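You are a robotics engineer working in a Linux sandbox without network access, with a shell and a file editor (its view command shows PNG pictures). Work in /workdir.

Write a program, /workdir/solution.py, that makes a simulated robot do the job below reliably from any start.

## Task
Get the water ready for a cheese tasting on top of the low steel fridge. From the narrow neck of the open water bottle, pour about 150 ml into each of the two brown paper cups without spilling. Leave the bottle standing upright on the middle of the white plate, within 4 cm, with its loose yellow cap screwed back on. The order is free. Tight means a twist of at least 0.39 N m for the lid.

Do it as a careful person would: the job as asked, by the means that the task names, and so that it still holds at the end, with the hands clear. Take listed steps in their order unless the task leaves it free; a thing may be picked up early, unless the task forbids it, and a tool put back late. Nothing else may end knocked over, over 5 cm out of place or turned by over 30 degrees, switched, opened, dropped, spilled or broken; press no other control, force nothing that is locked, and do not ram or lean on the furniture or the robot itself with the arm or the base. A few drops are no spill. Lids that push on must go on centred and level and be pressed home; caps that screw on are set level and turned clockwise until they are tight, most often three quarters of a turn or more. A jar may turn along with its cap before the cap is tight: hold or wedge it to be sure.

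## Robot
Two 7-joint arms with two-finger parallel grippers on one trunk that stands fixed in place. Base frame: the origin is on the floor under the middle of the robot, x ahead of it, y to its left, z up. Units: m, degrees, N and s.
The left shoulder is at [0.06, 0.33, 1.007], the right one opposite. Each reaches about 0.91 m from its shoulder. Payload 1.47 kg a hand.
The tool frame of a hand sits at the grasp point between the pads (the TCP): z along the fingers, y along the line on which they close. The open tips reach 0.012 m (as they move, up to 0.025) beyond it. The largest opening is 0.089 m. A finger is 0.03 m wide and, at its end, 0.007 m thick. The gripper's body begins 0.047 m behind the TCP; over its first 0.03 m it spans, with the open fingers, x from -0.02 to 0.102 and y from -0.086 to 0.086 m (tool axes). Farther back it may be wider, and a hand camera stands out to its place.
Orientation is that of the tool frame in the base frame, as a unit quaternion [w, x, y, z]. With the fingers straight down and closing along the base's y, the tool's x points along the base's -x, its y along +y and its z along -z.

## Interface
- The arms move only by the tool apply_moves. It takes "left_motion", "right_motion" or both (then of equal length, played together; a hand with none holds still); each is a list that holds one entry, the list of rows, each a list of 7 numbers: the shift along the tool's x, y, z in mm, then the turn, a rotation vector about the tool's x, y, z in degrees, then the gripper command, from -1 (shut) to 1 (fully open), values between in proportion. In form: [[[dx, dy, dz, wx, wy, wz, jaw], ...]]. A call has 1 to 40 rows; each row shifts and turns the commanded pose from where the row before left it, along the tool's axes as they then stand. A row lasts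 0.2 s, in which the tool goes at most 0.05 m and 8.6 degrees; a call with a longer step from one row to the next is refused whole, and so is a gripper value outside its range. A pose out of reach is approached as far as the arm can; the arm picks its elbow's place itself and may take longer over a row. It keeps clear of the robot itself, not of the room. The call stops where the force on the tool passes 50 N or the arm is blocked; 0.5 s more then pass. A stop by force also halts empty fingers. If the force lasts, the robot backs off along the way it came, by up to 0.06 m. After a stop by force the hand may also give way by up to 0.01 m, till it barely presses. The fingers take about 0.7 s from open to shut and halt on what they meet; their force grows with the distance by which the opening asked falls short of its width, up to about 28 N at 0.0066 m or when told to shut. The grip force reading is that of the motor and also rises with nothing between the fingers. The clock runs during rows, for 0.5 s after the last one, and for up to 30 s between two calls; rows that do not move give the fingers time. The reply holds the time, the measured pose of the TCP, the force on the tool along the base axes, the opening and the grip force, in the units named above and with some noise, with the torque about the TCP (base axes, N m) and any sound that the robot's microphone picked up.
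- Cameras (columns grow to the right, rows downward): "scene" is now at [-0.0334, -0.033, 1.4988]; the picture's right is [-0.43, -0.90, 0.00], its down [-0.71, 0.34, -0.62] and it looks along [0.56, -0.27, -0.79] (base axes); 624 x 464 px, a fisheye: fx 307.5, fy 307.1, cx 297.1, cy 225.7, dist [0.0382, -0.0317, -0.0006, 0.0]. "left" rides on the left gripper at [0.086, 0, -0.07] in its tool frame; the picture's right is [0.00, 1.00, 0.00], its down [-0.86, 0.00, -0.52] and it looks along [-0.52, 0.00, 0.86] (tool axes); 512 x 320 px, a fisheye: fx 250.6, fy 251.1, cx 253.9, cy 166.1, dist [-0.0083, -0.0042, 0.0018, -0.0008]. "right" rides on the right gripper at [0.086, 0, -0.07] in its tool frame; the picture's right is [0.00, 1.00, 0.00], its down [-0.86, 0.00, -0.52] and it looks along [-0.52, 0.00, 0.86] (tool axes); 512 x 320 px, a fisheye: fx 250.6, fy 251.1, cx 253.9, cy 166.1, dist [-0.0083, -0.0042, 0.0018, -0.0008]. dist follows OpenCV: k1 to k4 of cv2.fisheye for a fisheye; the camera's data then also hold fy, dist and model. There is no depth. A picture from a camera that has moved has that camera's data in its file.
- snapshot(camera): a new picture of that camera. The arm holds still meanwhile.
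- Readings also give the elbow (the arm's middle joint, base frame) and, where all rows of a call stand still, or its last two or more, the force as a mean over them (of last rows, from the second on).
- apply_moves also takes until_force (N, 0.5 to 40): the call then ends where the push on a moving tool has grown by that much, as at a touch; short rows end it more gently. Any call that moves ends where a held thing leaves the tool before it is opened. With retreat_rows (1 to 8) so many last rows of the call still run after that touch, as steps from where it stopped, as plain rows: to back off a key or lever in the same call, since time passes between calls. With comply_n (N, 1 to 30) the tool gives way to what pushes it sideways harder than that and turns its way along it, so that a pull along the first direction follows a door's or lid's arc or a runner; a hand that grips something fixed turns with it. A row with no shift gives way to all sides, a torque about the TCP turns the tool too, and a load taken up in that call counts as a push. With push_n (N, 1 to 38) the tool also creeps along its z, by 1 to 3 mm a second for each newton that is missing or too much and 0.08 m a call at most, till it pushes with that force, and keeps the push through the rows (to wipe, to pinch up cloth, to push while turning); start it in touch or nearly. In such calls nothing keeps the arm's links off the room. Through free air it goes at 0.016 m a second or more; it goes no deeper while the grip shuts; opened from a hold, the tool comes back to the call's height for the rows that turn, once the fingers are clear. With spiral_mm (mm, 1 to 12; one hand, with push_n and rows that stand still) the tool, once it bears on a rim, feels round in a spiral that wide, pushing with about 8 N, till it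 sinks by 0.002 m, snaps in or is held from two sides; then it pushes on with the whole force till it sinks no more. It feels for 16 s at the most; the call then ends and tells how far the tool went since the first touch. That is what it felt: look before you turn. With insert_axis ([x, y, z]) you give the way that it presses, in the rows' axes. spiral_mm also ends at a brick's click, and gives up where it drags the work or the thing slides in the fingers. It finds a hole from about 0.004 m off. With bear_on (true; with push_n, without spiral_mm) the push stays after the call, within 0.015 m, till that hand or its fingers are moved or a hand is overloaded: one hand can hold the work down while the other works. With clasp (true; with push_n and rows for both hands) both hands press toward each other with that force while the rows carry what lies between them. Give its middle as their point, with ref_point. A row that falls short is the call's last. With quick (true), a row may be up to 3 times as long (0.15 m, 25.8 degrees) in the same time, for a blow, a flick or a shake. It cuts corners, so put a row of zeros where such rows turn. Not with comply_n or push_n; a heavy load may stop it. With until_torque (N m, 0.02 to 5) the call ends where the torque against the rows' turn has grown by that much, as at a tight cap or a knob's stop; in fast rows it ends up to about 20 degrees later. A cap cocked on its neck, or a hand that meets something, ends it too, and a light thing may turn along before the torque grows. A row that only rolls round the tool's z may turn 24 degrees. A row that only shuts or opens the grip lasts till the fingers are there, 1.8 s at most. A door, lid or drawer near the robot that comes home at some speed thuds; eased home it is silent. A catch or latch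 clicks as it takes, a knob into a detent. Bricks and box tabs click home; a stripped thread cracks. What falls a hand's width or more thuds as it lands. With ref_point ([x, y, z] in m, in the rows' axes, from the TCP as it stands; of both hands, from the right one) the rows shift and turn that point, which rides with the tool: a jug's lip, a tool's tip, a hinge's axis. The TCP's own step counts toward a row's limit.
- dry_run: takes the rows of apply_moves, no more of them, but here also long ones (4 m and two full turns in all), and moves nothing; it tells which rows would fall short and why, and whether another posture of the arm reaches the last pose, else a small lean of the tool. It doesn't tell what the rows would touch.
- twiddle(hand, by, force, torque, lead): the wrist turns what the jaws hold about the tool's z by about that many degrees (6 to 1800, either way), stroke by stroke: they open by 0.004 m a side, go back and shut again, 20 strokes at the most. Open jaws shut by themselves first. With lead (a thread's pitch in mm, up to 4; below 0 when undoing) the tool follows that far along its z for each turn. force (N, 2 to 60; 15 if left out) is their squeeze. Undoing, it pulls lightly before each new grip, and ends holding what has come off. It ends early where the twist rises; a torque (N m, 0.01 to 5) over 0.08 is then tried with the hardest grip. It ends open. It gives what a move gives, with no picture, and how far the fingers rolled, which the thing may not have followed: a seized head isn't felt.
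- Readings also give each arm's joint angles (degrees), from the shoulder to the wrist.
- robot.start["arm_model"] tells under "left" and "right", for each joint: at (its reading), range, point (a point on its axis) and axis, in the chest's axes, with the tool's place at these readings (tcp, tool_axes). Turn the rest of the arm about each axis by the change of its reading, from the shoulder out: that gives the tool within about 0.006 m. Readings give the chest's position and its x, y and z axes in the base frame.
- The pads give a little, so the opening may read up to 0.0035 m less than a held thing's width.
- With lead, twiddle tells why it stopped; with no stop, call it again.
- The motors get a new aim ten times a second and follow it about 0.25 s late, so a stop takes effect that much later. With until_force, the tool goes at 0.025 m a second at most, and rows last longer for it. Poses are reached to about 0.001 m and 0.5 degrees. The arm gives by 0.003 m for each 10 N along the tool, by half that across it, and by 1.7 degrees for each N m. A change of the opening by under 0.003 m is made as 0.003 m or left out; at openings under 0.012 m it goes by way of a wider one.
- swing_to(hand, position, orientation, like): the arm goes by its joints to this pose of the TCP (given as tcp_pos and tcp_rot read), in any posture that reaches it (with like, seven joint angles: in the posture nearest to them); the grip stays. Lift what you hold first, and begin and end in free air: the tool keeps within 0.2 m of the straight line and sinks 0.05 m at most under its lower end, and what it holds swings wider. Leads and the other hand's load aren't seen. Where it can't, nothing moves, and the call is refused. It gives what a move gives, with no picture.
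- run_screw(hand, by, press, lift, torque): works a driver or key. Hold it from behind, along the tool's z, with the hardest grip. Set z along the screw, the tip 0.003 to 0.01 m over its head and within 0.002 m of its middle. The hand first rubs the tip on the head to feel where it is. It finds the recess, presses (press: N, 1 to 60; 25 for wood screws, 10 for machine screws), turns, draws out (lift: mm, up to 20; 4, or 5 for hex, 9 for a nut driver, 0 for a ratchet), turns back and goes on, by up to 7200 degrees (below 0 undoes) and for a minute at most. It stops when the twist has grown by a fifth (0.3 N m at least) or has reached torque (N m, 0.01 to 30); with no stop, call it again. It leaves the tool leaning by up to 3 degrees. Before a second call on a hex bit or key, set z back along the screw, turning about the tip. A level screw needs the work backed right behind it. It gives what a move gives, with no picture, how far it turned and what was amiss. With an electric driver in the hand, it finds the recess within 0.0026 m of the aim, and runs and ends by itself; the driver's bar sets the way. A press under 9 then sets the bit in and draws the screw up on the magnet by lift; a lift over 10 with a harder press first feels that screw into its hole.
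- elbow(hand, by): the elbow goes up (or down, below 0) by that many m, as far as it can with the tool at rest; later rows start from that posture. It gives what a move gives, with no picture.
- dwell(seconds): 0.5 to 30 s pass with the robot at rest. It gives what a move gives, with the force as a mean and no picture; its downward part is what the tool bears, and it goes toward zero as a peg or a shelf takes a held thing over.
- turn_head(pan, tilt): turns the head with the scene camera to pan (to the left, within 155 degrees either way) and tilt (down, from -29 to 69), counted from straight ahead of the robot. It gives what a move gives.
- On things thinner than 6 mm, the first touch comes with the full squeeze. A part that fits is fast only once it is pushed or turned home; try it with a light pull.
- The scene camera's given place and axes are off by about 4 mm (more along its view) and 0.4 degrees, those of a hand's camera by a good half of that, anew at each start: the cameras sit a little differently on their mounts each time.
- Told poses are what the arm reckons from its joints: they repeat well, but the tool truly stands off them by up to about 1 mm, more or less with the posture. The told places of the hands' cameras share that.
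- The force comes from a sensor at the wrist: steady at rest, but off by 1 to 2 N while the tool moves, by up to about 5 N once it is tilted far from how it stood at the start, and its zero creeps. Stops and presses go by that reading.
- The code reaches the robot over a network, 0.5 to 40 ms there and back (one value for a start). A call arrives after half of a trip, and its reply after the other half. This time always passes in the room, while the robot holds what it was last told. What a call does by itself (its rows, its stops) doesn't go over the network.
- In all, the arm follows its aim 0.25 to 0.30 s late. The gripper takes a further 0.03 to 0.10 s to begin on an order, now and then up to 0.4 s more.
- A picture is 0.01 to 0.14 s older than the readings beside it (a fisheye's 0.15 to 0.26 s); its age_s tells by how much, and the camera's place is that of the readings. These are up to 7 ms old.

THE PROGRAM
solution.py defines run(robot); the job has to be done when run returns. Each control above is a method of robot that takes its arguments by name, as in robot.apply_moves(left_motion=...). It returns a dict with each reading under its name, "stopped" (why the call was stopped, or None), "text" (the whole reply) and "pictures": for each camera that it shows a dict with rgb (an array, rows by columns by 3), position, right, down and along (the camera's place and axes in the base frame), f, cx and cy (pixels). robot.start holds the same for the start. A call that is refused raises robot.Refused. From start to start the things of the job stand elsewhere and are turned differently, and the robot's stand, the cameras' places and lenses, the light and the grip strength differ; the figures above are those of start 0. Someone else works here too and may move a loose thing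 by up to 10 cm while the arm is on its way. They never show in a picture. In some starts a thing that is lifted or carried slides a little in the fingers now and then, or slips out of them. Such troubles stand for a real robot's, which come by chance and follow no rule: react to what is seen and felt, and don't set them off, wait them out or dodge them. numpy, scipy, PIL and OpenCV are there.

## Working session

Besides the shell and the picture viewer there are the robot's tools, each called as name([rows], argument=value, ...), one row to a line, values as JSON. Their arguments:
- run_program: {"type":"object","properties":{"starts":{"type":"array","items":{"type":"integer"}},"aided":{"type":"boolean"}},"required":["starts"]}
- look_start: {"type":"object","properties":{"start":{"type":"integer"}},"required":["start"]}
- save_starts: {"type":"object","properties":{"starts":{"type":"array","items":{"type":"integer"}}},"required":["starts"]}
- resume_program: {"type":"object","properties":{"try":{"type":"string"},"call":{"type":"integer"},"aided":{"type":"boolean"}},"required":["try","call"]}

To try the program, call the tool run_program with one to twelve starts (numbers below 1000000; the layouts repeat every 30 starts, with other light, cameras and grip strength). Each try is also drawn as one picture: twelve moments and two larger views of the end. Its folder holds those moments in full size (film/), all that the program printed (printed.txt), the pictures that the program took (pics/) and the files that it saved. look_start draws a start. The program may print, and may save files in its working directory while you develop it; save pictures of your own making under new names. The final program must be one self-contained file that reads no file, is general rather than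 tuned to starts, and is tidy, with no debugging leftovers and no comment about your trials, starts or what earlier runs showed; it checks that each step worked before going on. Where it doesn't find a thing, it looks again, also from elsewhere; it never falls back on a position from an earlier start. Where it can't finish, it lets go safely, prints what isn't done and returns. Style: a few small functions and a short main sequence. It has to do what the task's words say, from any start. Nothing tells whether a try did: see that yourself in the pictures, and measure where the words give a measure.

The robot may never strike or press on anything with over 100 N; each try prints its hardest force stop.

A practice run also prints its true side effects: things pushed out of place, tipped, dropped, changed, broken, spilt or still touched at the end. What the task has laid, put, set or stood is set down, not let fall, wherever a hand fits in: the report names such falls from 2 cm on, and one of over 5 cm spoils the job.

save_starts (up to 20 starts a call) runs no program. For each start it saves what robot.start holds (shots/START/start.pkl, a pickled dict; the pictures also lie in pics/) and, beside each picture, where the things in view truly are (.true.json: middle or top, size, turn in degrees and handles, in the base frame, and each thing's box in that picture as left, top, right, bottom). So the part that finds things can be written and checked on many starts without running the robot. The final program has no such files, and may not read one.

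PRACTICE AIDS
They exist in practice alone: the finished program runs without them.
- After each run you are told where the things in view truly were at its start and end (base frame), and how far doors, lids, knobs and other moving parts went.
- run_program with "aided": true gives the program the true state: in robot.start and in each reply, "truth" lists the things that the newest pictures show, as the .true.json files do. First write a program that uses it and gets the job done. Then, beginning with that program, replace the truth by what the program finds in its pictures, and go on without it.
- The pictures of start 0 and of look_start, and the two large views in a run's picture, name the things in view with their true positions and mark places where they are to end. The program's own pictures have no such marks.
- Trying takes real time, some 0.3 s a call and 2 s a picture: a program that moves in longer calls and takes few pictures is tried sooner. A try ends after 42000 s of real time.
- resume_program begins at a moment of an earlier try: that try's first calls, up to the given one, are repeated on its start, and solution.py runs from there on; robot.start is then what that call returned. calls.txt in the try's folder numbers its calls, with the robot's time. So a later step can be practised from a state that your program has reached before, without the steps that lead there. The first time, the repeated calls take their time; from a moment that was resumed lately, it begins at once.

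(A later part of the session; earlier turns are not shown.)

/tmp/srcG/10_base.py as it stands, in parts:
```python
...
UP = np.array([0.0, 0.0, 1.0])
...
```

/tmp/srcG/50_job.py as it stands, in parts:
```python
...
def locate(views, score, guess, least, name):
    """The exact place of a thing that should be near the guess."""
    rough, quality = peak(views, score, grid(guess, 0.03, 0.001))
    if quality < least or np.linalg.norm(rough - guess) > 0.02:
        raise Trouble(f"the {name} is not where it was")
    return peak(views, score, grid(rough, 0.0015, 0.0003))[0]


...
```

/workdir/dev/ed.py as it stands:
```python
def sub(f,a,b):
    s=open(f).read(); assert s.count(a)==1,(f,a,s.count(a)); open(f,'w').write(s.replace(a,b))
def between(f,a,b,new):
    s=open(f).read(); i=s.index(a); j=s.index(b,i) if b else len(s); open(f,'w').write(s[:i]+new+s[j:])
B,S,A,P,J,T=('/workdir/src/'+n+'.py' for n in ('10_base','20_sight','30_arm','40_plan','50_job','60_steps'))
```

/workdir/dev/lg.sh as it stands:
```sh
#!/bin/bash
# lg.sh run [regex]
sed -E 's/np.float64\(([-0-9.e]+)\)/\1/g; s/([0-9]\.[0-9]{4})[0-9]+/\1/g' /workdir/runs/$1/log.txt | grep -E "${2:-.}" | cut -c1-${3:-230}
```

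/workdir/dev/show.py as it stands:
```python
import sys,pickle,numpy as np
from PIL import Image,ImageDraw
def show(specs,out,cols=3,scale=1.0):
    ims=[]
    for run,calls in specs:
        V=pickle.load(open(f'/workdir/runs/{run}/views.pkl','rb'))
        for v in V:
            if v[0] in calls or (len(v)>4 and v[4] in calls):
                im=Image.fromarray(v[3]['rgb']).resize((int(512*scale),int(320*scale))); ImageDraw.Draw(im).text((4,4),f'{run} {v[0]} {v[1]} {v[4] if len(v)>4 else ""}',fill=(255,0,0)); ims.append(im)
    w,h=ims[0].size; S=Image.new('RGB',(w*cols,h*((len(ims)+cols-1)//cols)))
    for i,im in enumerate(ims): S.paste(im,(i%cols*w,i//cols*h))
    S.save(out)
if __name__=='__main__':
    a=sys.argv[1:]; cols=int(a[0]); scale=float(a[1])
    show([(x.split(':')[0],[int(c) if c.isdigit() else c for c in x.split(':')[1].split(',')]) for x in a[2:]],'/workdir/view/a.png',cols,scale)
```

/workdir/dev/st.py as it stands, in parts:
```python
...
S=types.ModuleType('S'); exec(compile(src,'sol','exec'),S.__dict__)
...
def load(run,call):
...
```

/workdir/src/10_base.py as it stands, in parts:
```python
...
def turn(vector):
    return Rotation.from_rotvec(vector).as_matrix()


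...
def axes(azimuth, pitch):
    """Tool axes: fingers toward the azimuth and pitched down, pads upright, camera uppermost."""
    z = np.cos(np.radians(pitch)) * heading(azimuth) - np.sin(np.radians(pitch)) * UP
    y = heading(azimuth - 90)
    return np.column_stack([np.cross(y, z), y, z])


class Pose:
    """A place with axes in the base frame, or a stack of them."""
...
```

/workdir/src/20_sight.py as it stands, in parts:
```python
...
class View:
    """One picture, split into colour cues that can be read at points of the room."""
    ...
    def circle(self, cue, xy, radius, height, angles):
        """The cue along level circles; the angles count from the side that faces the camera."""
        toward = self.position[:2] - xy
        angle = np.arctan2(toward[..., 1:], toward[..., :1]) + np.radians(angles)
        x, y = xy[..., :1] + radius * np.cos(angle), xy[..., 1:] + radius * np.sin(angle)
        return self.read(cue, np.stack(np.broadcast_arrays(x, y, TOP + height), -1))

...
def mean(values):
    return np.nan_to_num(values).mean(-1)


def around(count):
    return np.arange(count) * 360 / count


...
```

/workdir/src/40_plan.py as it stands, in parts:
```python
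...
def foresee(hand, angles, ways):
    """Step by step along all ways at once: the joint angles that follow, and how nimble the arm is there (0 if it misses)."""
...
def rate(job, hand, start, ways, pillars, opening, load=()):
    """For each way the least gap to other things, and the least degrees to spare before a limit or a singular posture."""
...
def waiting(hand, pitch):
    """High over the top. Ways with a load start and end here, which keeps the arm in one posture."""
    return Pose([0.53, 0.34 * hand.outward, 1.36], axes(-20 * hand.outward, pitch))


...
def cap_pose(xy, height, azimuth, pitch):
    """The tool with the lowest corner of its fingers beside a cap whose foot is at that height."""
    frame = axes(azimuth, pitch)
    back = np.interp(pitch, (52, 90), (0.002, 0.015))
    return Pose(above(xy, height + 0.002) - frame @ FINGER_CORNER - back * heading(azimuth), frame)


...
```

```bash
cd /workdir; dev/lg.sh 021_start137 'choose|FAILED|RAISED|stop|locate cap|close_on|cap_height' 210 | sed -n 8,75p; cat runs/021_start137/printed.txt
```

```text
[64 94s] take_bottle RAISED Trouble('the bottle slid as it was lifted')
[84 114s] choose left  10 az -20 gap 48 spare 30 from [ -9. -49.  -6. 106.  20.  84. -30.]
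[92 128s] close_on left [0.6069, 0.3805, 0.9877] F [-1.2, 0.2, -0.5] w 0.0552 17.0 q [  82.  -24. -100.  133.   97.   43. -144.]
[98 131s] choose left  (array([0.596, 0.372]), 0.0065, -35.5187) az -36 gap 77 spare 31 from [  50.  -23.  -62.  128.   84.   38. -118.]
[107 150s] apply_moves ["stopped in row 20 (left hand): the force on the tool changed by as much as was asked; the commanded pose now lies on the row's line, as far along as the tool got"]
[113 158s] choose right  17 az 20 gap 39 spare 23 from [  2. -51.  -9. 107.  11.  82. -23.]
[121 171s] close_on right [0.5869, 0.3751, 0.985] F [-0.2, -0.4, 0.0] w 0.0552 16.5 q [-104.  -72.  132.   54.   18.   -3.   30.]
[127 175s] choose right  (-9.7495, 70) az 20 gap 37 spare 22 from [-109.  -63.  135.   42.   16.   13.   24.]
[144 224s] choose right  (58.9745, 85) az 20 gap 41 spare 20 from [-81. -29.  94. 126.  16. -17.  16.]
[160 271s] choose right  (array([0.596, 0.372]), 0.0065, 42.6422) az 43 gap 33 spare 9 from [ -27.    4.   14.  117. -105.  -71.   64.]
[169 295s] apply_moves ["stopped in row 18 (right hand): the force on the tool changed by as much as was asked; the commanded pose now lies on the row's line, as far along as the tool got"]
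[175 304s] choose left  (array([0.66, 0.07]), 52) az -23 gap 82 spare 33 from [-10. -49.  -6. 106.  20.  84. -30.]
[178 309s] locate cap [0.6645 0.0715] 0.69 guess [0.66 0.07] []
[180 311s] locate cap [0.6645 0.0715] 0.84 guess [0.66 0.07] []
[182 316s] close_on left [0.6591, 0.0739, 0.9009] F [-0.6, 0.1, 2.3] w 0.0316 22.0 q [  1.  24.  19. 115. -39.   5.  31.]
[183 319s] apply_moves ['heard: thud', 'stopped in row 9 (left hand): the held thing left the tool; the commanded pose is now the measured one']
[183 319s] GO FAILED take_cap [0.372 3.276] [0.53 0.34 1.36] left [0.6161, 0.073, 1.1162] F [-0.4, 0.0, 0.2] w 0.0252 0.1 q [-17.  -0.  42. 109.  -2.  33.   3.]
[183 319s] take_cap RAISED Trouble('the left arm did not get to its place')
[203 336s] choose left  (array([0.72, 0.14]), 52) az 34 gap 21 spare 37 from [ -9. -49.  -6. 106.  20.  84. -30.]
[206 343s] locate cap [0.72 0.14] 0.6 guess [0.72 0.14] []
[207 344s] apply_moves ['stops so far: 1, the hardest at 61 N', 'stopped in row 4 (left hand): the force on the tool passed its limit at 61 N (the readings are from after the stop); the commanded pose is now th
[207 344s] GO FAILED approach [0.064 3.9  ] [0.7156 0.1371 0.9355] left [0.7198, 0.1596, 0.9948] F [-1.1, 6.2, 0.5] w 0.0612 4.2 q [-108.  -48.  111.   90.   14.   43.   51.]
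[207 344s] take_cap RAISED Trouble('the left arm did not get to its place')
[208 347s] apply_moves ['stops so far: 1, the hardest at 61 N']
[210 350s] apply_moves ['stops so far: 1, the hardest at 61 N']
[212 351s] apply_moves ['stops so far: 1, the hardest at 61 N']
[213 352s] apply_moves ['stops so far: 1, the hardest at 61 N']
[215 354s] apply_moves ['stops so far: 1, the hardest at 61 N']
[217 356s] apply_moves ['stops so far: 1, the hardest at 61 N']
[219 358s] apply_moves ['stops so far: 1, the hardest at 61 N']
[221 360s] apply_moves ['stops so far: 1, the hardest at 61 N']
[223 362s] apply_moves ['stops so far: 1, the hardest at 61 N']
[226 362s] choose left  (array([0.72, 0.14]), 42) az 34 gap 27 spare 55 from [ -7. -49.  -6. 106.  18.  84. -29.]
[227 368s] apply_moves ['stops so far: 1, the hardest at 61 N']
[228 369s] apply_moves ['stops so far: 1, the hardest at 61 N']
[229 369s] locate cap [0.72 0.14] 0.6 guess [0.72 0.14] []
[230 370s] apply_moves ['stops so far: 1, the hardest at 61 N']
[231 370s] locate cap [0.72 0.14] 0.8 guess [0.72 0.14] []
[232 373s] apply_moves ['stops so far: 1, the hardest at 61 N', "stopped in row 8 (left hand): the force on the tool changed by as much as was asked; the commanded pose now lies on the row's line, as far along 
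[233 374s] apply_moves ['stops so far: 1, the hardest at 61 N']
[234 375s] apply_moves ['stops so far: 1, the hardest at 61 N']
[234 375s] close_on RAISED Trouble('the left hand missed the cap')
[234 375s] take_cap RAISED Trouble('the left hand missed the cap')
[235 378s] apply_moves ['stops so far: 1, the hardest at 61 N']
[237 381s] apply_moves ['stops so far: 1, the hardest at 61 N']
[239 382s] apply_moves ['stops so far: 1, the hardest at 61 N']
[240 384s] apply_moves ['stops so far: 1, the hardest at 61 N']
[242 386s] apply_moves ['stops so far: 1, the hardest at 61 N']
[244 388s] apply_moves ['stops so far: 1, the hardest at 61 N']
[246 389s] apply_moves ['stops so far: 1, the hardest at 61 N']
[248 391s] apply_moves ['stops so far: 1, the hardest at 61 N']
[250 393s] apply_moves ['stops so far: 1, the hardest at 61 N']
[253 393s] choose left  (array([0.72, 0.14]), 42) az 34 gap 28 spare 55 from [ -7. -50.  -7. 107.  18.  84. -28.]
[254 399s] apply_moves ['stops so far: 1, the hardest at 61 N']
[255 401s] apply_moves ['stops so far: 1, the hardest at 61 N']
[256 401s] locate cap [0.72 0.14] 0.6 guess [0.72 0.14] []
[257 402s] apply_moves ['stops so far: 1, the hardest at 61 N']
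[258 402s] locate cap [0.72 0.14] 0.69 guess [0.72 0.14] []
[259 406s] apply_moves ['stops so far: 1, the hardest at 61 N']
[260 408s] apply_moves ['stops so far: 1, the hardest at 61 N']
[260 408s] close_on left [0.7092, 0.1357, 0.8997] F [-8.8, 3.0, 1.2] w 0.0312 21.7 q [-103.  -59.  113.   98.   16.   29.   59.]
[261 413s] apply_moves ['heard: thud', 'stops so far: 1, the hardest at 61 N']
[262 413s] choose right  0 az 20 gap 44 spare 22 from [ 30. -55. -14. 107.  -9.  82.  -6.]
[263 415s] apply_moves ['stops so far: 1, the hardest at 61 N']
[264 420s] apply_moves ['stops so far: 1, the hardest at 61 N']
[266 421s] apply_moves ['stops so far: 1, the hardest at 61 N']
[268 423s] apply_moves ['stops so far: 1, the hardest at 61 N']
[269 425s] apply_moves ['stops so far: 1, the hardest at 61 N']
Starting afresh: the bottle slid as it was lifted.
Starting afresh: the left arm did not get to its place.
Starting afresh: the left arm did not get to its place.
Starting afresh: the left hand missed the cap.
Starting afresh: the left arm did not get to its place.
Starting afresh: the cap does not go on the neck.
Starting afresh: the cap does not go on the neck.
Starting afresh: the cap does not go on the neck.
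Starting afresh: the cap does not go on the neck.
Starting afresh: the cap does not go on the neck.
Starting afresh: the cap does not go on the neck.
Starting afresh: the left arm did not get to its place.
Starting afresh: the cap does not go on the neck.
Starting afresh: there is no free way for the right arm.
Starting afresh: there is no free way for the right arm.
Not done: cap screwed on
```

```bash
cd /workdir; python3 dev/show.py 3 1.0 021_start137:178,180,206,231,258,311
```

```text
(no output)
```

View /workdir/view/a.png

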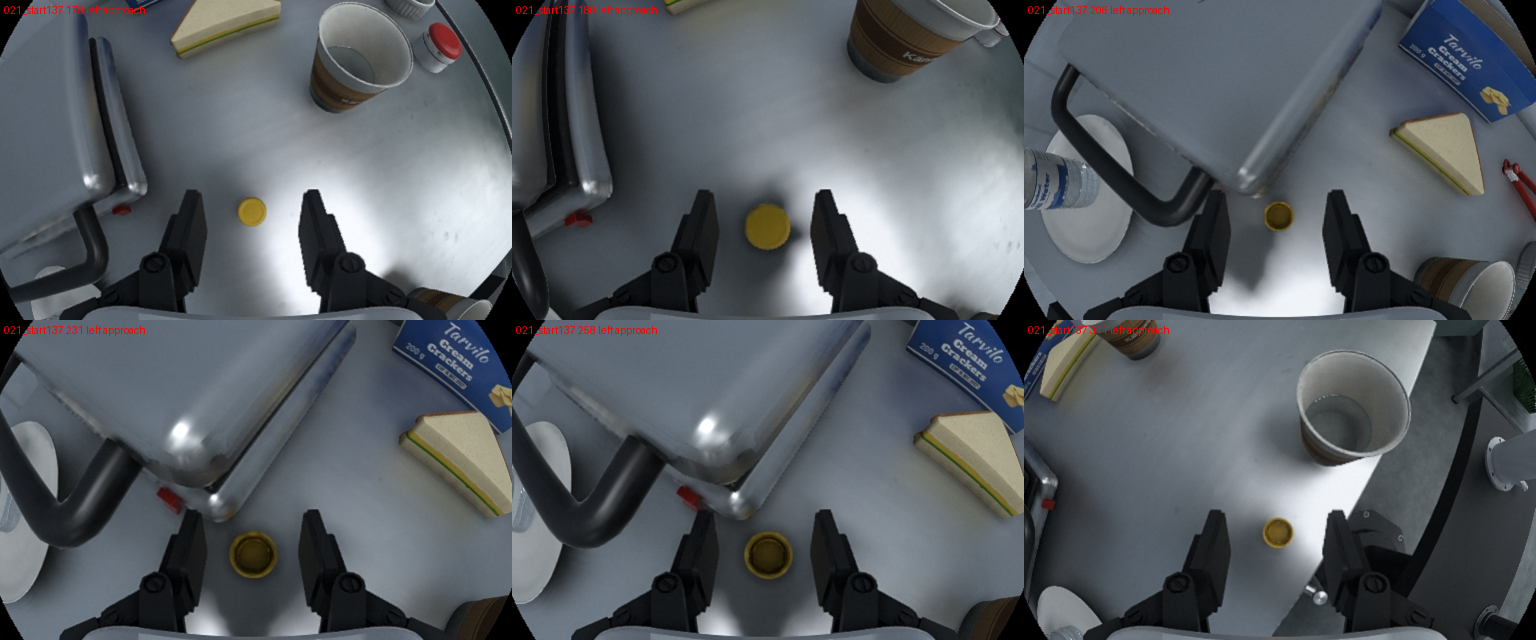

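```bash
cd /workdir; cat > /tmp/w/c1.py <<'EOF'
import sys; sys.path.insert(0,'/workdir/dev')
from st import *
import os
np.set_printoptions(linewidth=250,precision=2,suppress=True)
out=[]
for run in sorted(glob.glob('/workdir/runs/01[4-9]_*')+glob.glob('/workdir/runs/021_*')):
    if not os.path.exists(run+'/views.pkl'): continue
    V={v[0]:v for v in pickle.load(open(run+'/views.pkl','rb'))}
    for l in open(run+'/log.txt'):
        m=re.match(r'\[(\d+) \d+s\] locate cap \[\s*([-\d.]+)\s+([-\d.]+)\s*\]',l)
        if m and int(m[1]) in V:
            v=V[int(m[1])]; view=S.View(v[3])
            if v[4]!='approach' or v[2]['left_tcp_pos'][2]>0.96: continue
            xy=S.locate([view],S.outline_score,np.array([float(m[2]),float(m[3])]),0,'cap')
            prof=np.array([np.mean(view.circle(view.light,xy,r,0.013,S.around(24))) for r in np.arange(0,0.0161,0.0015)])
            out.append((run[-12:],v[0],v[3],xy)); print(run[-12:],v[0],prof-prof[:3].mean())
pickle.dump(out,open('/tmp/w/capviews.pkl','wb'))
EOF
python3 /tmp/w/c1.py
```

```text
s/014_start2 79 [ 0.    0.   -0.01 -0.01 -0.    0.    0.   -0.    0.01  0.03 -0.06]
/014_start20 61 [ 0.01  0.   -0.02 -0.02 -0.03 -0.04 -0.05 -0.02 -0.06 -0.11 -0.22]
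/014_start22 67 [-0.01  0.01  0.    0.01  0.01  0.01  0.01  0.01  0.02  0.01 -0.1 ]
/014_start23 71 [-0.01  0.01  0.    0.01  0.01  0.02  0.02  0.03  0.05  0.03 -0.08]
s/014_start7 72 [-0.01 -0.    0.01  0.01  0.01  0.01  0.01  0.02  0.03  0.01 -0.13]
/016_start11 152 [-0.01  0.    0.01  0.01  0.01  0.01  0.01 -0.    0.01 -0.01 -0.23]
/016_start20 77 [ 0.02  0.   -0.02 -0.04 -0.06 -0.08 -0.09 -0.08 -0.1  -0.15 -0.31]
/016_start61 78 [-0.01  0.    0.    0.    0.01  0.01  0.01 -0.    0.01  0.02 -0.07]
/016_start63 77 [ 0.   -0.   -0.   -0.    0.    0.   -0.01 -0.01 -0.01  0.   -0.16]
/016_start68 216 [ 0.   -0.    0.    0.01  0.01  0.01  0.   -0.    0.    0.03 -0.1 ]
/016_start68 260 [-0.01  0.    0.01  0.02  0.02  0.02  0.02  0.02  0.04  0.05 -0.15]
/016_start68 317 [-0.    0.    0.   -0.   -0.01 -0.01  0.    0.02  0.03 -0.   -0.17]
/016_start70 73 [ 0.   -0.    0.   -0.   -0.   -0.   -0.   -0.01 -0.    0.01 -0.17]
/016_start72 148 [ 0.    0.   -0.01 -0.01 -0.   -0.   -0.   -0.01  0.    0.02 -0.08]
/016_start77 148 [ 0.01 -0.   -0.01 -0.01 -0.01 -0.   -0.   -0.01 -0.01 -0.03 -0.23]
/016_start81 249 [ 0.01 -0.   -0.01 -0.    0.    0.   -0.    0.    0.01 -0.   -0.11]
/016_start89 77 [-0.   -0.    0.01  0.01  0.01  0.01  0.01  0.01  0.02  0.04 -0.09]
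/018_start11 106 [ 0.    0.   -0.   -0.01 -0.01  0.   -0.    0.    0.02 -0.02 -0.29]
/018_start20 70 [ 0.02  0.01 -0.02 -0.04 -0.06 -0.07 -0.08 -0.06 -0.08 -0.12 -0.27]
/018_start62 131 [ 0.   -0.   -0.    0.01  0.03  0.05  0.07  0.1   0.1   0.07 -0.01]
/018_start63 105 [ 0.   -0.01  0.    0.01 -0.01 -0.01 -0.01 -0.02 -0.    0.01 -0.19]
/018_start68 80 [ 0.01 -0.   -0.01 -0.01 -0.01 -0.   -0.   -0.    0.    0.01 -0.15]
s/018_start7 77 [-0.02  0.01  0.01  0.01  0.02  0.01  0.    0.    0.02  0.03 -0.22]
s/018_start7 105 [ 0.   -0.   -0.   -0.    0.    0.01  0.02  0.01  0.01 -0.03 -0.2 ]
/018_start72 106 [ 0.    0.   -0.   -0.   -0.   -0.    0.    0.01  0.02  0.02 -0.09]
/018_start81 79 [ 0.01  0.   -0.01 -0.01 -0.01 -0.02 -0.01 -0.01 -0.01 -0.01 -0.12]
019_start105 87 [-0.01  0.    0.   -0.   -0.    0.01  0.01 -0.    0.    0.01 -0.16]
019_start106 85 [ 0.01 -0.   -0.01 -0.   -0.   -0.   -0.   -0.01  0.01 -0.04 -0.3 ]
019_start109 93 [ 0.01 -0.   -0.01 -0.01 -0.01 -0.01 -0.01 -0.02 -0.   -0.02 -0.21]
019_start110 76 [-0.02 -0.    0.02  0.04  0.05  0.06  0.08  0.11  0.1   0.07 -0.02]
019_start112 114 [-0.    0.   -0.   -0.01 -0.01 -0.01 -0.01 -0.02 -0.   -0.04 -0.2 ]
019_start114 83 [-0.    0.   -0.   -0.   -0.    0.   -0.   -0.    0.    0.01 -0.1 ]
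021_start132 119 [ 0.01 -0.   -0.   -0.   -0.   -0.   -0.01 -0.01 -0.01 -0.   -0.15]
021_start133 92 [ 0.    0.   -0.01 -0.   -0.   -0.    0.   -0.    0.   -0.   -0.17]
021_start134 213 [ 0.   -0.    0.   -0.   -0.   -0.   -0.01 -0.01  0.01  0.02 -0.22]
021_start137 180 [-0.   -0.    0.    0.01  0.01  0.    0.   -0.    0.02  0.02 -0.22]
021_start137 231 [ 0.01  0.01 -0.02 -0.07 -0.14 -0.23 -0.31 -0.51 -0.37  0.23  0.34]
021_start137 258 [ 0.02 -0.01 -0.02 -0.07 -0.14 -0.22 -0.29 -0.52 -0.45  0.24  0.46]
021_start137 313 [ 0.    0.   -0.01 -0.04 -0.09 -0.14 -0.22 -0.36 -0.25  0.23  0.5 ]
021_start137 377 [ 0.    0.01 -0.01 -0.05 -0.1  -0.16 -0.24 -0.41 -0.25  0.25  0.5 ]
021_start137 441 [-0.    0.01 -0.01 -0.06 -0.13 -0.25 -0.34 -0.46 -0.39  0.19  0.48]
021_start137 505 [-0.    0.01 -0.01 -0.07 -0.12 -0.21 -0.3  -0.43 -0.3   0.29  0.47]
021_start137 569 [ 0.    0.01 -0.01 -0.05 -0.1  -0.19 -0.37 -0.41 -0.31  0.26  0.47]
021_start137 633 [ 0.01  0.01 -0.01 -0.07 -0.13 -0.21 -0.32 -0.46 -0.37  0.22  0.42]
021_start137 697 [ 0.01  0.01 -0.02 -0.07 -0.14 -0.23 -0.38 -0.52 -0.38  0.24  0.39]
021_start137 753 [ 0.    0.01 -0.02 -0.07 -0.14 -0.23 -0.36 -0.48 -0.32  0.24  0.4 ]
021_start137 817 [-0.    0.01 -0.01 -0.05 -0.11 -0.21 -0.37 -0.47 -0.34  0.21  0.38]
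021_start137 844 [ 0.01  0.   -0.02 -0.06 -0.11 -0.2  -0.29 -0.45 -0.35  0.29  0.43]
021_start138 162 [-0.   -0.    0.    0.    0.01  0.01  0.01  0.02  0.04 -0.01 -0.34]
021_start141 120 [-0.01 -0.    0.01  0.01  0.01  0.    0.   -0.    0.01  0.03 -0.15]
021_start143 91 [-0.   -0.    0.    0.   -0.   -0.01 -0.01  0.01  0.03  0.   -0.21]
021_start145 101 [-0.    0.    0.    0.01  0.01  0.01  0.01  0.02  0.03  0.03 -0.05]
021_start146 98 [-0.    0.   -0.   -0.    0.    0.   -0.   -0.    0.01 -0.01 -0.23]
021_start148 89 [-0.   -0.    0.    0.    0.    0.01  0.01  0.01  0.01 -0.01 -0.18]
021_start149 91 [-0.01  0.    0.    0.01  0.01  0.01  0.01  0.01  0.03  0.03 -0.19]
```

```bash
cd /workdir; cat > /tmp/w/m1.py <<'EOF'
import sys; sys.path.insert(0,'/workdir/dev')
from st import *
np.set_printoptions(linewidth=250,precision=3,suppress=True)
job,V=load('021_start137',176); job.clutter=S.cKDTree(np.array([[2,2,2.]]))
print(job.left.home,job.right.home)
def meeting(hand,point,az,pitch,apart):
    grip=S.cap_pose((0,0),apart-S.TOP-S.CAP_H/2,az,pitch); tilt=S.turn([-np.pi/2*hand.outward,0,0])
    return S.Pose(point+tilt@grip.position,tilt@grip.axes)
res=[]
pts=[np.array([x,y,z]) for x in (0.45,0.55,0.65) for y in (-0.1,0,0.1) for z in (1.2,1.28,1.36)]
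azs=list(range(-135,136,15))
def sp(hand,pitch):
    ways=[[S.waiting(hand,pitch),meeting(hand,p,a,pitch,0.06),meeting(hand,p,a,pitch,0),meeting(hand,p,a,pitch,0.06),S.waiting(hand,pitch)] for p in pts for a in azs]
    g,s=S.rate(job,hand,hand.home,ways,[],0.05); return s.reshape(len(pts),-1)
L=np.min([sp(job.left,p) for p in (42,52,62,75,90)],0)
for rp in (52,62):
    R=sp(job.right,rp)
    for i,p in enumerate(pts):
        for j,a in enumerate(azs):
            for b in (90-a,-90-a):
                if b in azs: res.append((min(L[i,j],R[i,azs.index(b)]),L[i,j],R[i,azs.index(b)],rp,tuple(p),a,b))
res.sort(reverse=True)
for r in res[:25]: print(np.round(r[:3]),r[3],np.array(r[4]),r[5:])
EOF
python3 /tmp/w/m1.py
```

```text
[-4.5, -49.4, -7.1, 106.2, 16.1, 83.4, -27.4] [-8.3, -49.2, -6.1, 106.1, 18.6, 84.1, -29.1]
[-4. -4. 31.] 62 [ 0.45 -0.1   1.2 ] (-135, 45)
[-4. -4. 25.] 52 [ 0.45 -0.1   1.2 ] (-135, 45)
[-7. -7. 30.] 62 [ 0.45 -0.1   1.2 ] (-120, 30)
[-7. -7. 24.] 52 [ 0.45 -0.1   1.2 ] (-120, 30)
[-13. -13.  31.] 62 [ 0.45 -0.1   1.2 ] (-105, 15)
[-13. -13.  26.] 52 [ 0.45 -0.1   1.2 ] (-105, 15)
[-16. -16.  31.] 62 [0.45 0.   1.2 ] (-120, 30)
[-16. -16.  27.] 52 [0.45 0.   1.2 ] (-120, 30)
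[-16. -16.  36.] 62 [0.45 0.1  1.28] (-120, 30)
[-16. -16.  16.] 52 [0.45 0.1  1.28] (-120, 30)
[-17. -17.  35.] 62 [0.45 0.   1.2 ] (-90, 0)
[-17. -17.  34.] 52 [0.45 0.   1.2 ] (-90, 0)
[-17. -17.  41.] 62 [0.65 0.1  1.2 ] (-135, 45)
[-17. -17.  30.] 52 [0.65 0.1  1.2 ] (-135, 45)
[-17. -17.  48.] 52 [ 0.55 -0.1   1.28] (-135, 45)
[-17. -17.  41.] 62 [ 0.55 -0.1   1.28] (-135, 45)
[-18. -18.  41.] 62 [0.55 0.   1.2 ] (-135, 45)
[-18. -18.  34.] 52 [0.55 0.   1.2 ] (-135, 45)
[-18. -18.  41.] 62 [0.45 0.1  1.2 ] (-90, 0)
[-18. -18.  23.] 52 [0.45 0.1  1.2 ] (-90, 0)
[-18. -18.  41.] 62 [0.55 0.   1.2 ] (-105, 15)
[-18. -18.  37.] 52 [0.55 0.   1.2 ] (-105, 15)
[-18. -18.  41.] 62 [0.55 0.   1.28] (-135, 45)
[-18. -18.  36.] 52 [0.55 0.   1.28] (-135, 45)
[-19. -19.  41.] 62 [0.55 0.1  1.28] (-135, 45)
```

```bash
cd /workdir; cat > /tmp/w/m2.py <<'EOF'
import sys; sys.path.insert(0,'/workdir/dev')
from st import *
np.set_printoptions(linewidth=250,precision=3,suppress=True)
job,V=load('021_start137',176); job.clutter=S.cKDTree(np.array([[2,2,2.]]))
print(job.left.model['range'].T, job.right.model['range'].T)
# hand frame: rotation F (cap frame with UP toward the left hand); right frame = F @ flip
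def meeting(F,point,az,pitch,apart):
    grip=S.cap_pose((0,0),apart-S.TOP-S.CAP_H/2,az,pitch)
    return S.Pose(point+F@grip.position,F@grip.axes)
flip=S.turn([np.pi,0,0])
pts=[np.array(p) for p in ((0.5,0,1.3),(0.55,0.1,1.3),(0.55,-0.1,1.3),(0.6,0,1.38),(0.6,0,1.24))]
Fs=[(a,b,c) for a in (-30,0,30) for b in (-150,-120,-90,-60,-30) for c in range(-180,180,15)]
fr=lambda a,b,c:S.turn(np.radians([0,0,a]))@S.turn(np.radians([b,0,0]))@S.turn(np.radians([0,0,c]))
def sp(hand,pitch,G,az):
    ways=[[S.waiting(hand,pitch),meeting(fr(*f)@G,p,az,pitch,0.06),meeting(fr(*f)@G,p,az,pitch,0),meeting(fr(*f)@G,p,az,pitch,0.06),S.waiting(hand,pitch)] for p in pts for f in Fs]
    g,s=S.rate(job,hand,hand.home,ways,[],0.05); return s.reshape(len(pts),-1)
Ls=[sp(job.left,p,np.eye(3),0) for p in (42,62,90)]; L=np.min(Ls,0)
res=[]
for az in (90,-90):
    R=sp(job.right,52,flip,az)
    for i,p in enumerate(pts):
        for j,f in enumerate(Fs): res.append((min(L[i,j],R[i,j]),L[i,j],R[i,j],tuple(p),f,az))
res.sort(reverse=True)
for r in res[:25]: print(np.round(r[:3]),np.array(r[3]),r[4:])
EOF
python3 /tmp/w/m2.py
```

```text
[[-175. -116. -175.   -3. -175.  -95. -175.]
 [ 175.  118.  175.  181.  175.  178.  175.]] [[-175. -116. -175.   -3. -175.  -95. -175.]
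 [ 175.  118.  175.  181.  175.  178.  175.]]
[-5. -5. 59.] [0.6  0.   1.24] ((0, -120, -135), -90)
[-8. -8. 55.] [0.5 0.  1.3] ((30, -90, -150), -90)
[-8. -8. 42.] [0.5 0.  1.3] ((0, -90, -165), -90)
[-8. -8. 53.] [0.55 0.1  1.3 ] ((0, -120, -135), -90)
[-9. -9. 53.] [0.5 0.  1.3] ((30, -90, -165), -90)
[-9. -9. 56.] [0.5 0.  1.3] ((0, -120, -120), -90)
[-10. -10.  59.] [0.5 0.  1.3] ((0, -120, -135), -90)
[-10. -10.  51.] [0.55 0.1  1.3 ] ((30, -90, -165), -90)
[-10. -10.  57.] [0.6  0.   1.24] ((30, -120, -120), -90)
[-10. -10.  57.] [0.5 0.  1.3] ((30, -120, -165), -90)
[-11. -11.  50.] [ 0.55 -0.1   1.3 ] ((30, -120, -90), -90)
[-11. -11.  46.] [0.5 0.  1.3] ((0, -90, -180), -90)
[-11. -11.  26.] [0.5 0.  1.3] ((0, -90, -180), 90)
[-11. -11.  59.] [ 0.55 -0.1   1.3 ] ((0, -120, -120), -90)
[-13. -13.  57.] [ 0.55 -0.1   1.3 ] ((30, -90, -150), -90)
[-13. -13.  39.] [0.55 0.1  1.3 ] ((0, -120, -120), -90)
[-13. -13.   0.] [0.5 0.  1.3] ((-30, -120, -135), -90)
[-13. -13.  -2.] [0.5 0.  1.3] ((-30, -120, -135), 90)
[-13. -13.  16.] [0.6  0.   1.38] ((30, -120, -120), -90)
[-14. -14.  59.] [0.55 0.1  1.3 ] ((0, -120, -150), -90)
[-14. -14.  47.] [0.55 0.1  1.3 ] ((30, -90, -180), -90)
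[-15. -15.  59.] [ 0.55 -0.1   1.3 ] ((30, -90, -120), -90)
[-15. -15.  43.] [0.5 0.  1.3] ((30, -90, 165), -90)
[-15. -15.  53.] [0.5 0.  1.3] ((30, -120, -75), -90)
[-16. -16.  35.] [0.5 0.  1.3] ((0, -90, -135), -90)
```

```bash
cd /workdir; cat > /tmp/w/m3.py <<'EOF'
import sys; sys.path.insert(0,'/workdir/dev')
from st import *
np.set_printoptions(linewidth=250,precision=3,suppress=True)
job,V=load('021_start137',176); job.clutter=S.cKDTree(np.array([[2,2,2.]]))
for p in (10,28,42,52,62,75,90):
    a,n=list(S.foresee(job.left,job.left.home,[[S.waiting(job.left,p)]]))[-1]; print(p,a.round(),750*n)
EOF
python3 /tmp/w/m3.py; grep -hE "choose left .*\), (62|75|90)\)" runs/01[4-9]*/log.txt runs/021*/log.txt | cut -c1-150
```

```text
10 [[ 17. -37. -15. 124.  44.  20. -54.]] [57.485]
28 [[  2. -30.  -9. 109.  29.  45. -37.]] [77.869]
42 [[ -1. -21.  -7.  93.  20.  65. -30.]] [68.623]
52 [[ -2. -13.  -6.  79.  16.  80. -26.]] [58.412]
62 [[ -3.  -2.  -5.  61.  13.  96. -24.]] [42.797]
75 [[ -4.  20.  -3.  24.   9. 122. -21.]] [0.]
90 [[  8.  11. -24.  47.   8. 123. -30.]] [0.]
[73 176s] choose left (array([0.66 , 0.125]), 62) az -39 gap 15 spare 54 from [  2. -50.  -9. 107.  12.  82. -23.]
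```

```bash
cd /workdir; cat > /tmp/w/e2.py <<'EOF'
import sys; sys.path.insert(0,'/workdir/dev')
from ed import *
sub(P,'''    return Pose([0.53, 0.34 * hand.outward, 1.36], axes(-20 * hand.outward, pitch))
''','''    drawn_in = np.interp(pitch, (52, 90), (0, 0.15))
    return Pose([0.53 - drawn_in, 0.34 * hand.outward, 1.36 - 0.6 * drawn_in], axes(-20 * hand.outward, pitch))
''')
EOF
python3 /tmp/w/e2.py; python3 /tmp/w/m3.py; python3 /tmp/w/m1.py | head -16; python3 /tmp/w/m2.py | sed -n 3,14p
```

```text
10 [[ 17. -37. -15. 124.  44.  20. -54.]] [57.485]
28 [[  2. -30.  -9. 109.  29.  45. -37.]] [77.869]
42 [[ -1. -21.  -7.  93.  20.  65. -30.]] [68.623]
52 [[ -2. -13.  -6.  79.  16.  80. -26.]] [58.412]
62 [[ -3. -14.  -4.  78.  11.  90. -25.]] [59.322]
75 [[ -4. -15.  -1.  78.   6. 103. -23.]] [62.865]
90 [[ -5. -17.   2.  82.   1. 115. -23.]] [71.33]
[-4.5, -49.4, -7.1, 106.2, 16.1, 83.4, -27.4] [-8.3, -49.2, -6.1, 106.1, 18.6, 84.1, -29.1]
[51. 51. 52.] 62 [0.45 0.   1.36] (15, 75)
[50. 51. 50.] 62 [0.65 0.1  1.2 ] (0, 90)
[49. 49. 51.] 62 [0.55 0.   1.28] (30, 60)
[49. 50. 49.] 62 [0.55 0.   1.2 ] (60, 30)
[49. 49. 49.] 62 [ 0.45 -0.1   1.36] (30, 60)
[49. 49. 51.] 62 [0.55 0.1  1.36] (-15, 105)
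[48. 53. 48.] 62 [0.55 0.   1.2 ] (45, 45)
[48. 48. 48.] 62 [0.45 0.1  1.36] (-90, 0)
[48. 51. 48.] 62 [ 0.55 -0.1   1.2 ] (60, 30)
[48. 50. 48.] 62 [0.65 0.1  1.2 ] (15, 75)
[47. 47. 50.] 62 [0.45 0.   1.36] (30, 60)
[47. 47. 49.] 62 [0.45 0.1  1.36] (0, 90)
[47. 47. 48.] 62 [ 0.55 -0.1   1.2 ] (75, 15)
[47. 47. 55.] 62 [ 0.55 -0.1   1.28] (45, 45)
[47. 47. 48.] 52 [ 0.55 -0.1   1.28] (45, 45)
 [ 175.  118.  175.  181.  175.  178.  175.]]
[54. 54. 54.] [0.55 0.1  1.3 ] ((30, -90, 45), 90)
[52. 52. 59.] [0.55 0.1  1.3 ] ((30, -90, 60), 90)
[51. 55. 51.] [0.5 0.  1.3] ((0, -60, -45), -90)
[50. 50. 59.] [0.6  0.   1.24] ((0, -120, 30), 90)
[50. 50. 59.] [0.5 0.  1.3] ((0, -120, 45), 90)
[49. 49. 59.] [0.55 0.1  1.3 ] ((0, -120, 30), 90)
[49. 49. 58.] [0.5 0.  1.3] ((30, -90, 45), 90)
[49. 49. 59.] [0.5 0.  1.3] ((30, -90, 60), 90)
[49. 49. 59.] [0.6  0.   1.24] ((0, -120, 45), 90)
[49. 49. 58.] [0.55 0.1  1.3 ] ((30, -90, 75), 90)
[48. 48. 53.] [0.5 0.  1.3] ((-30, -120, 0), 90)
```

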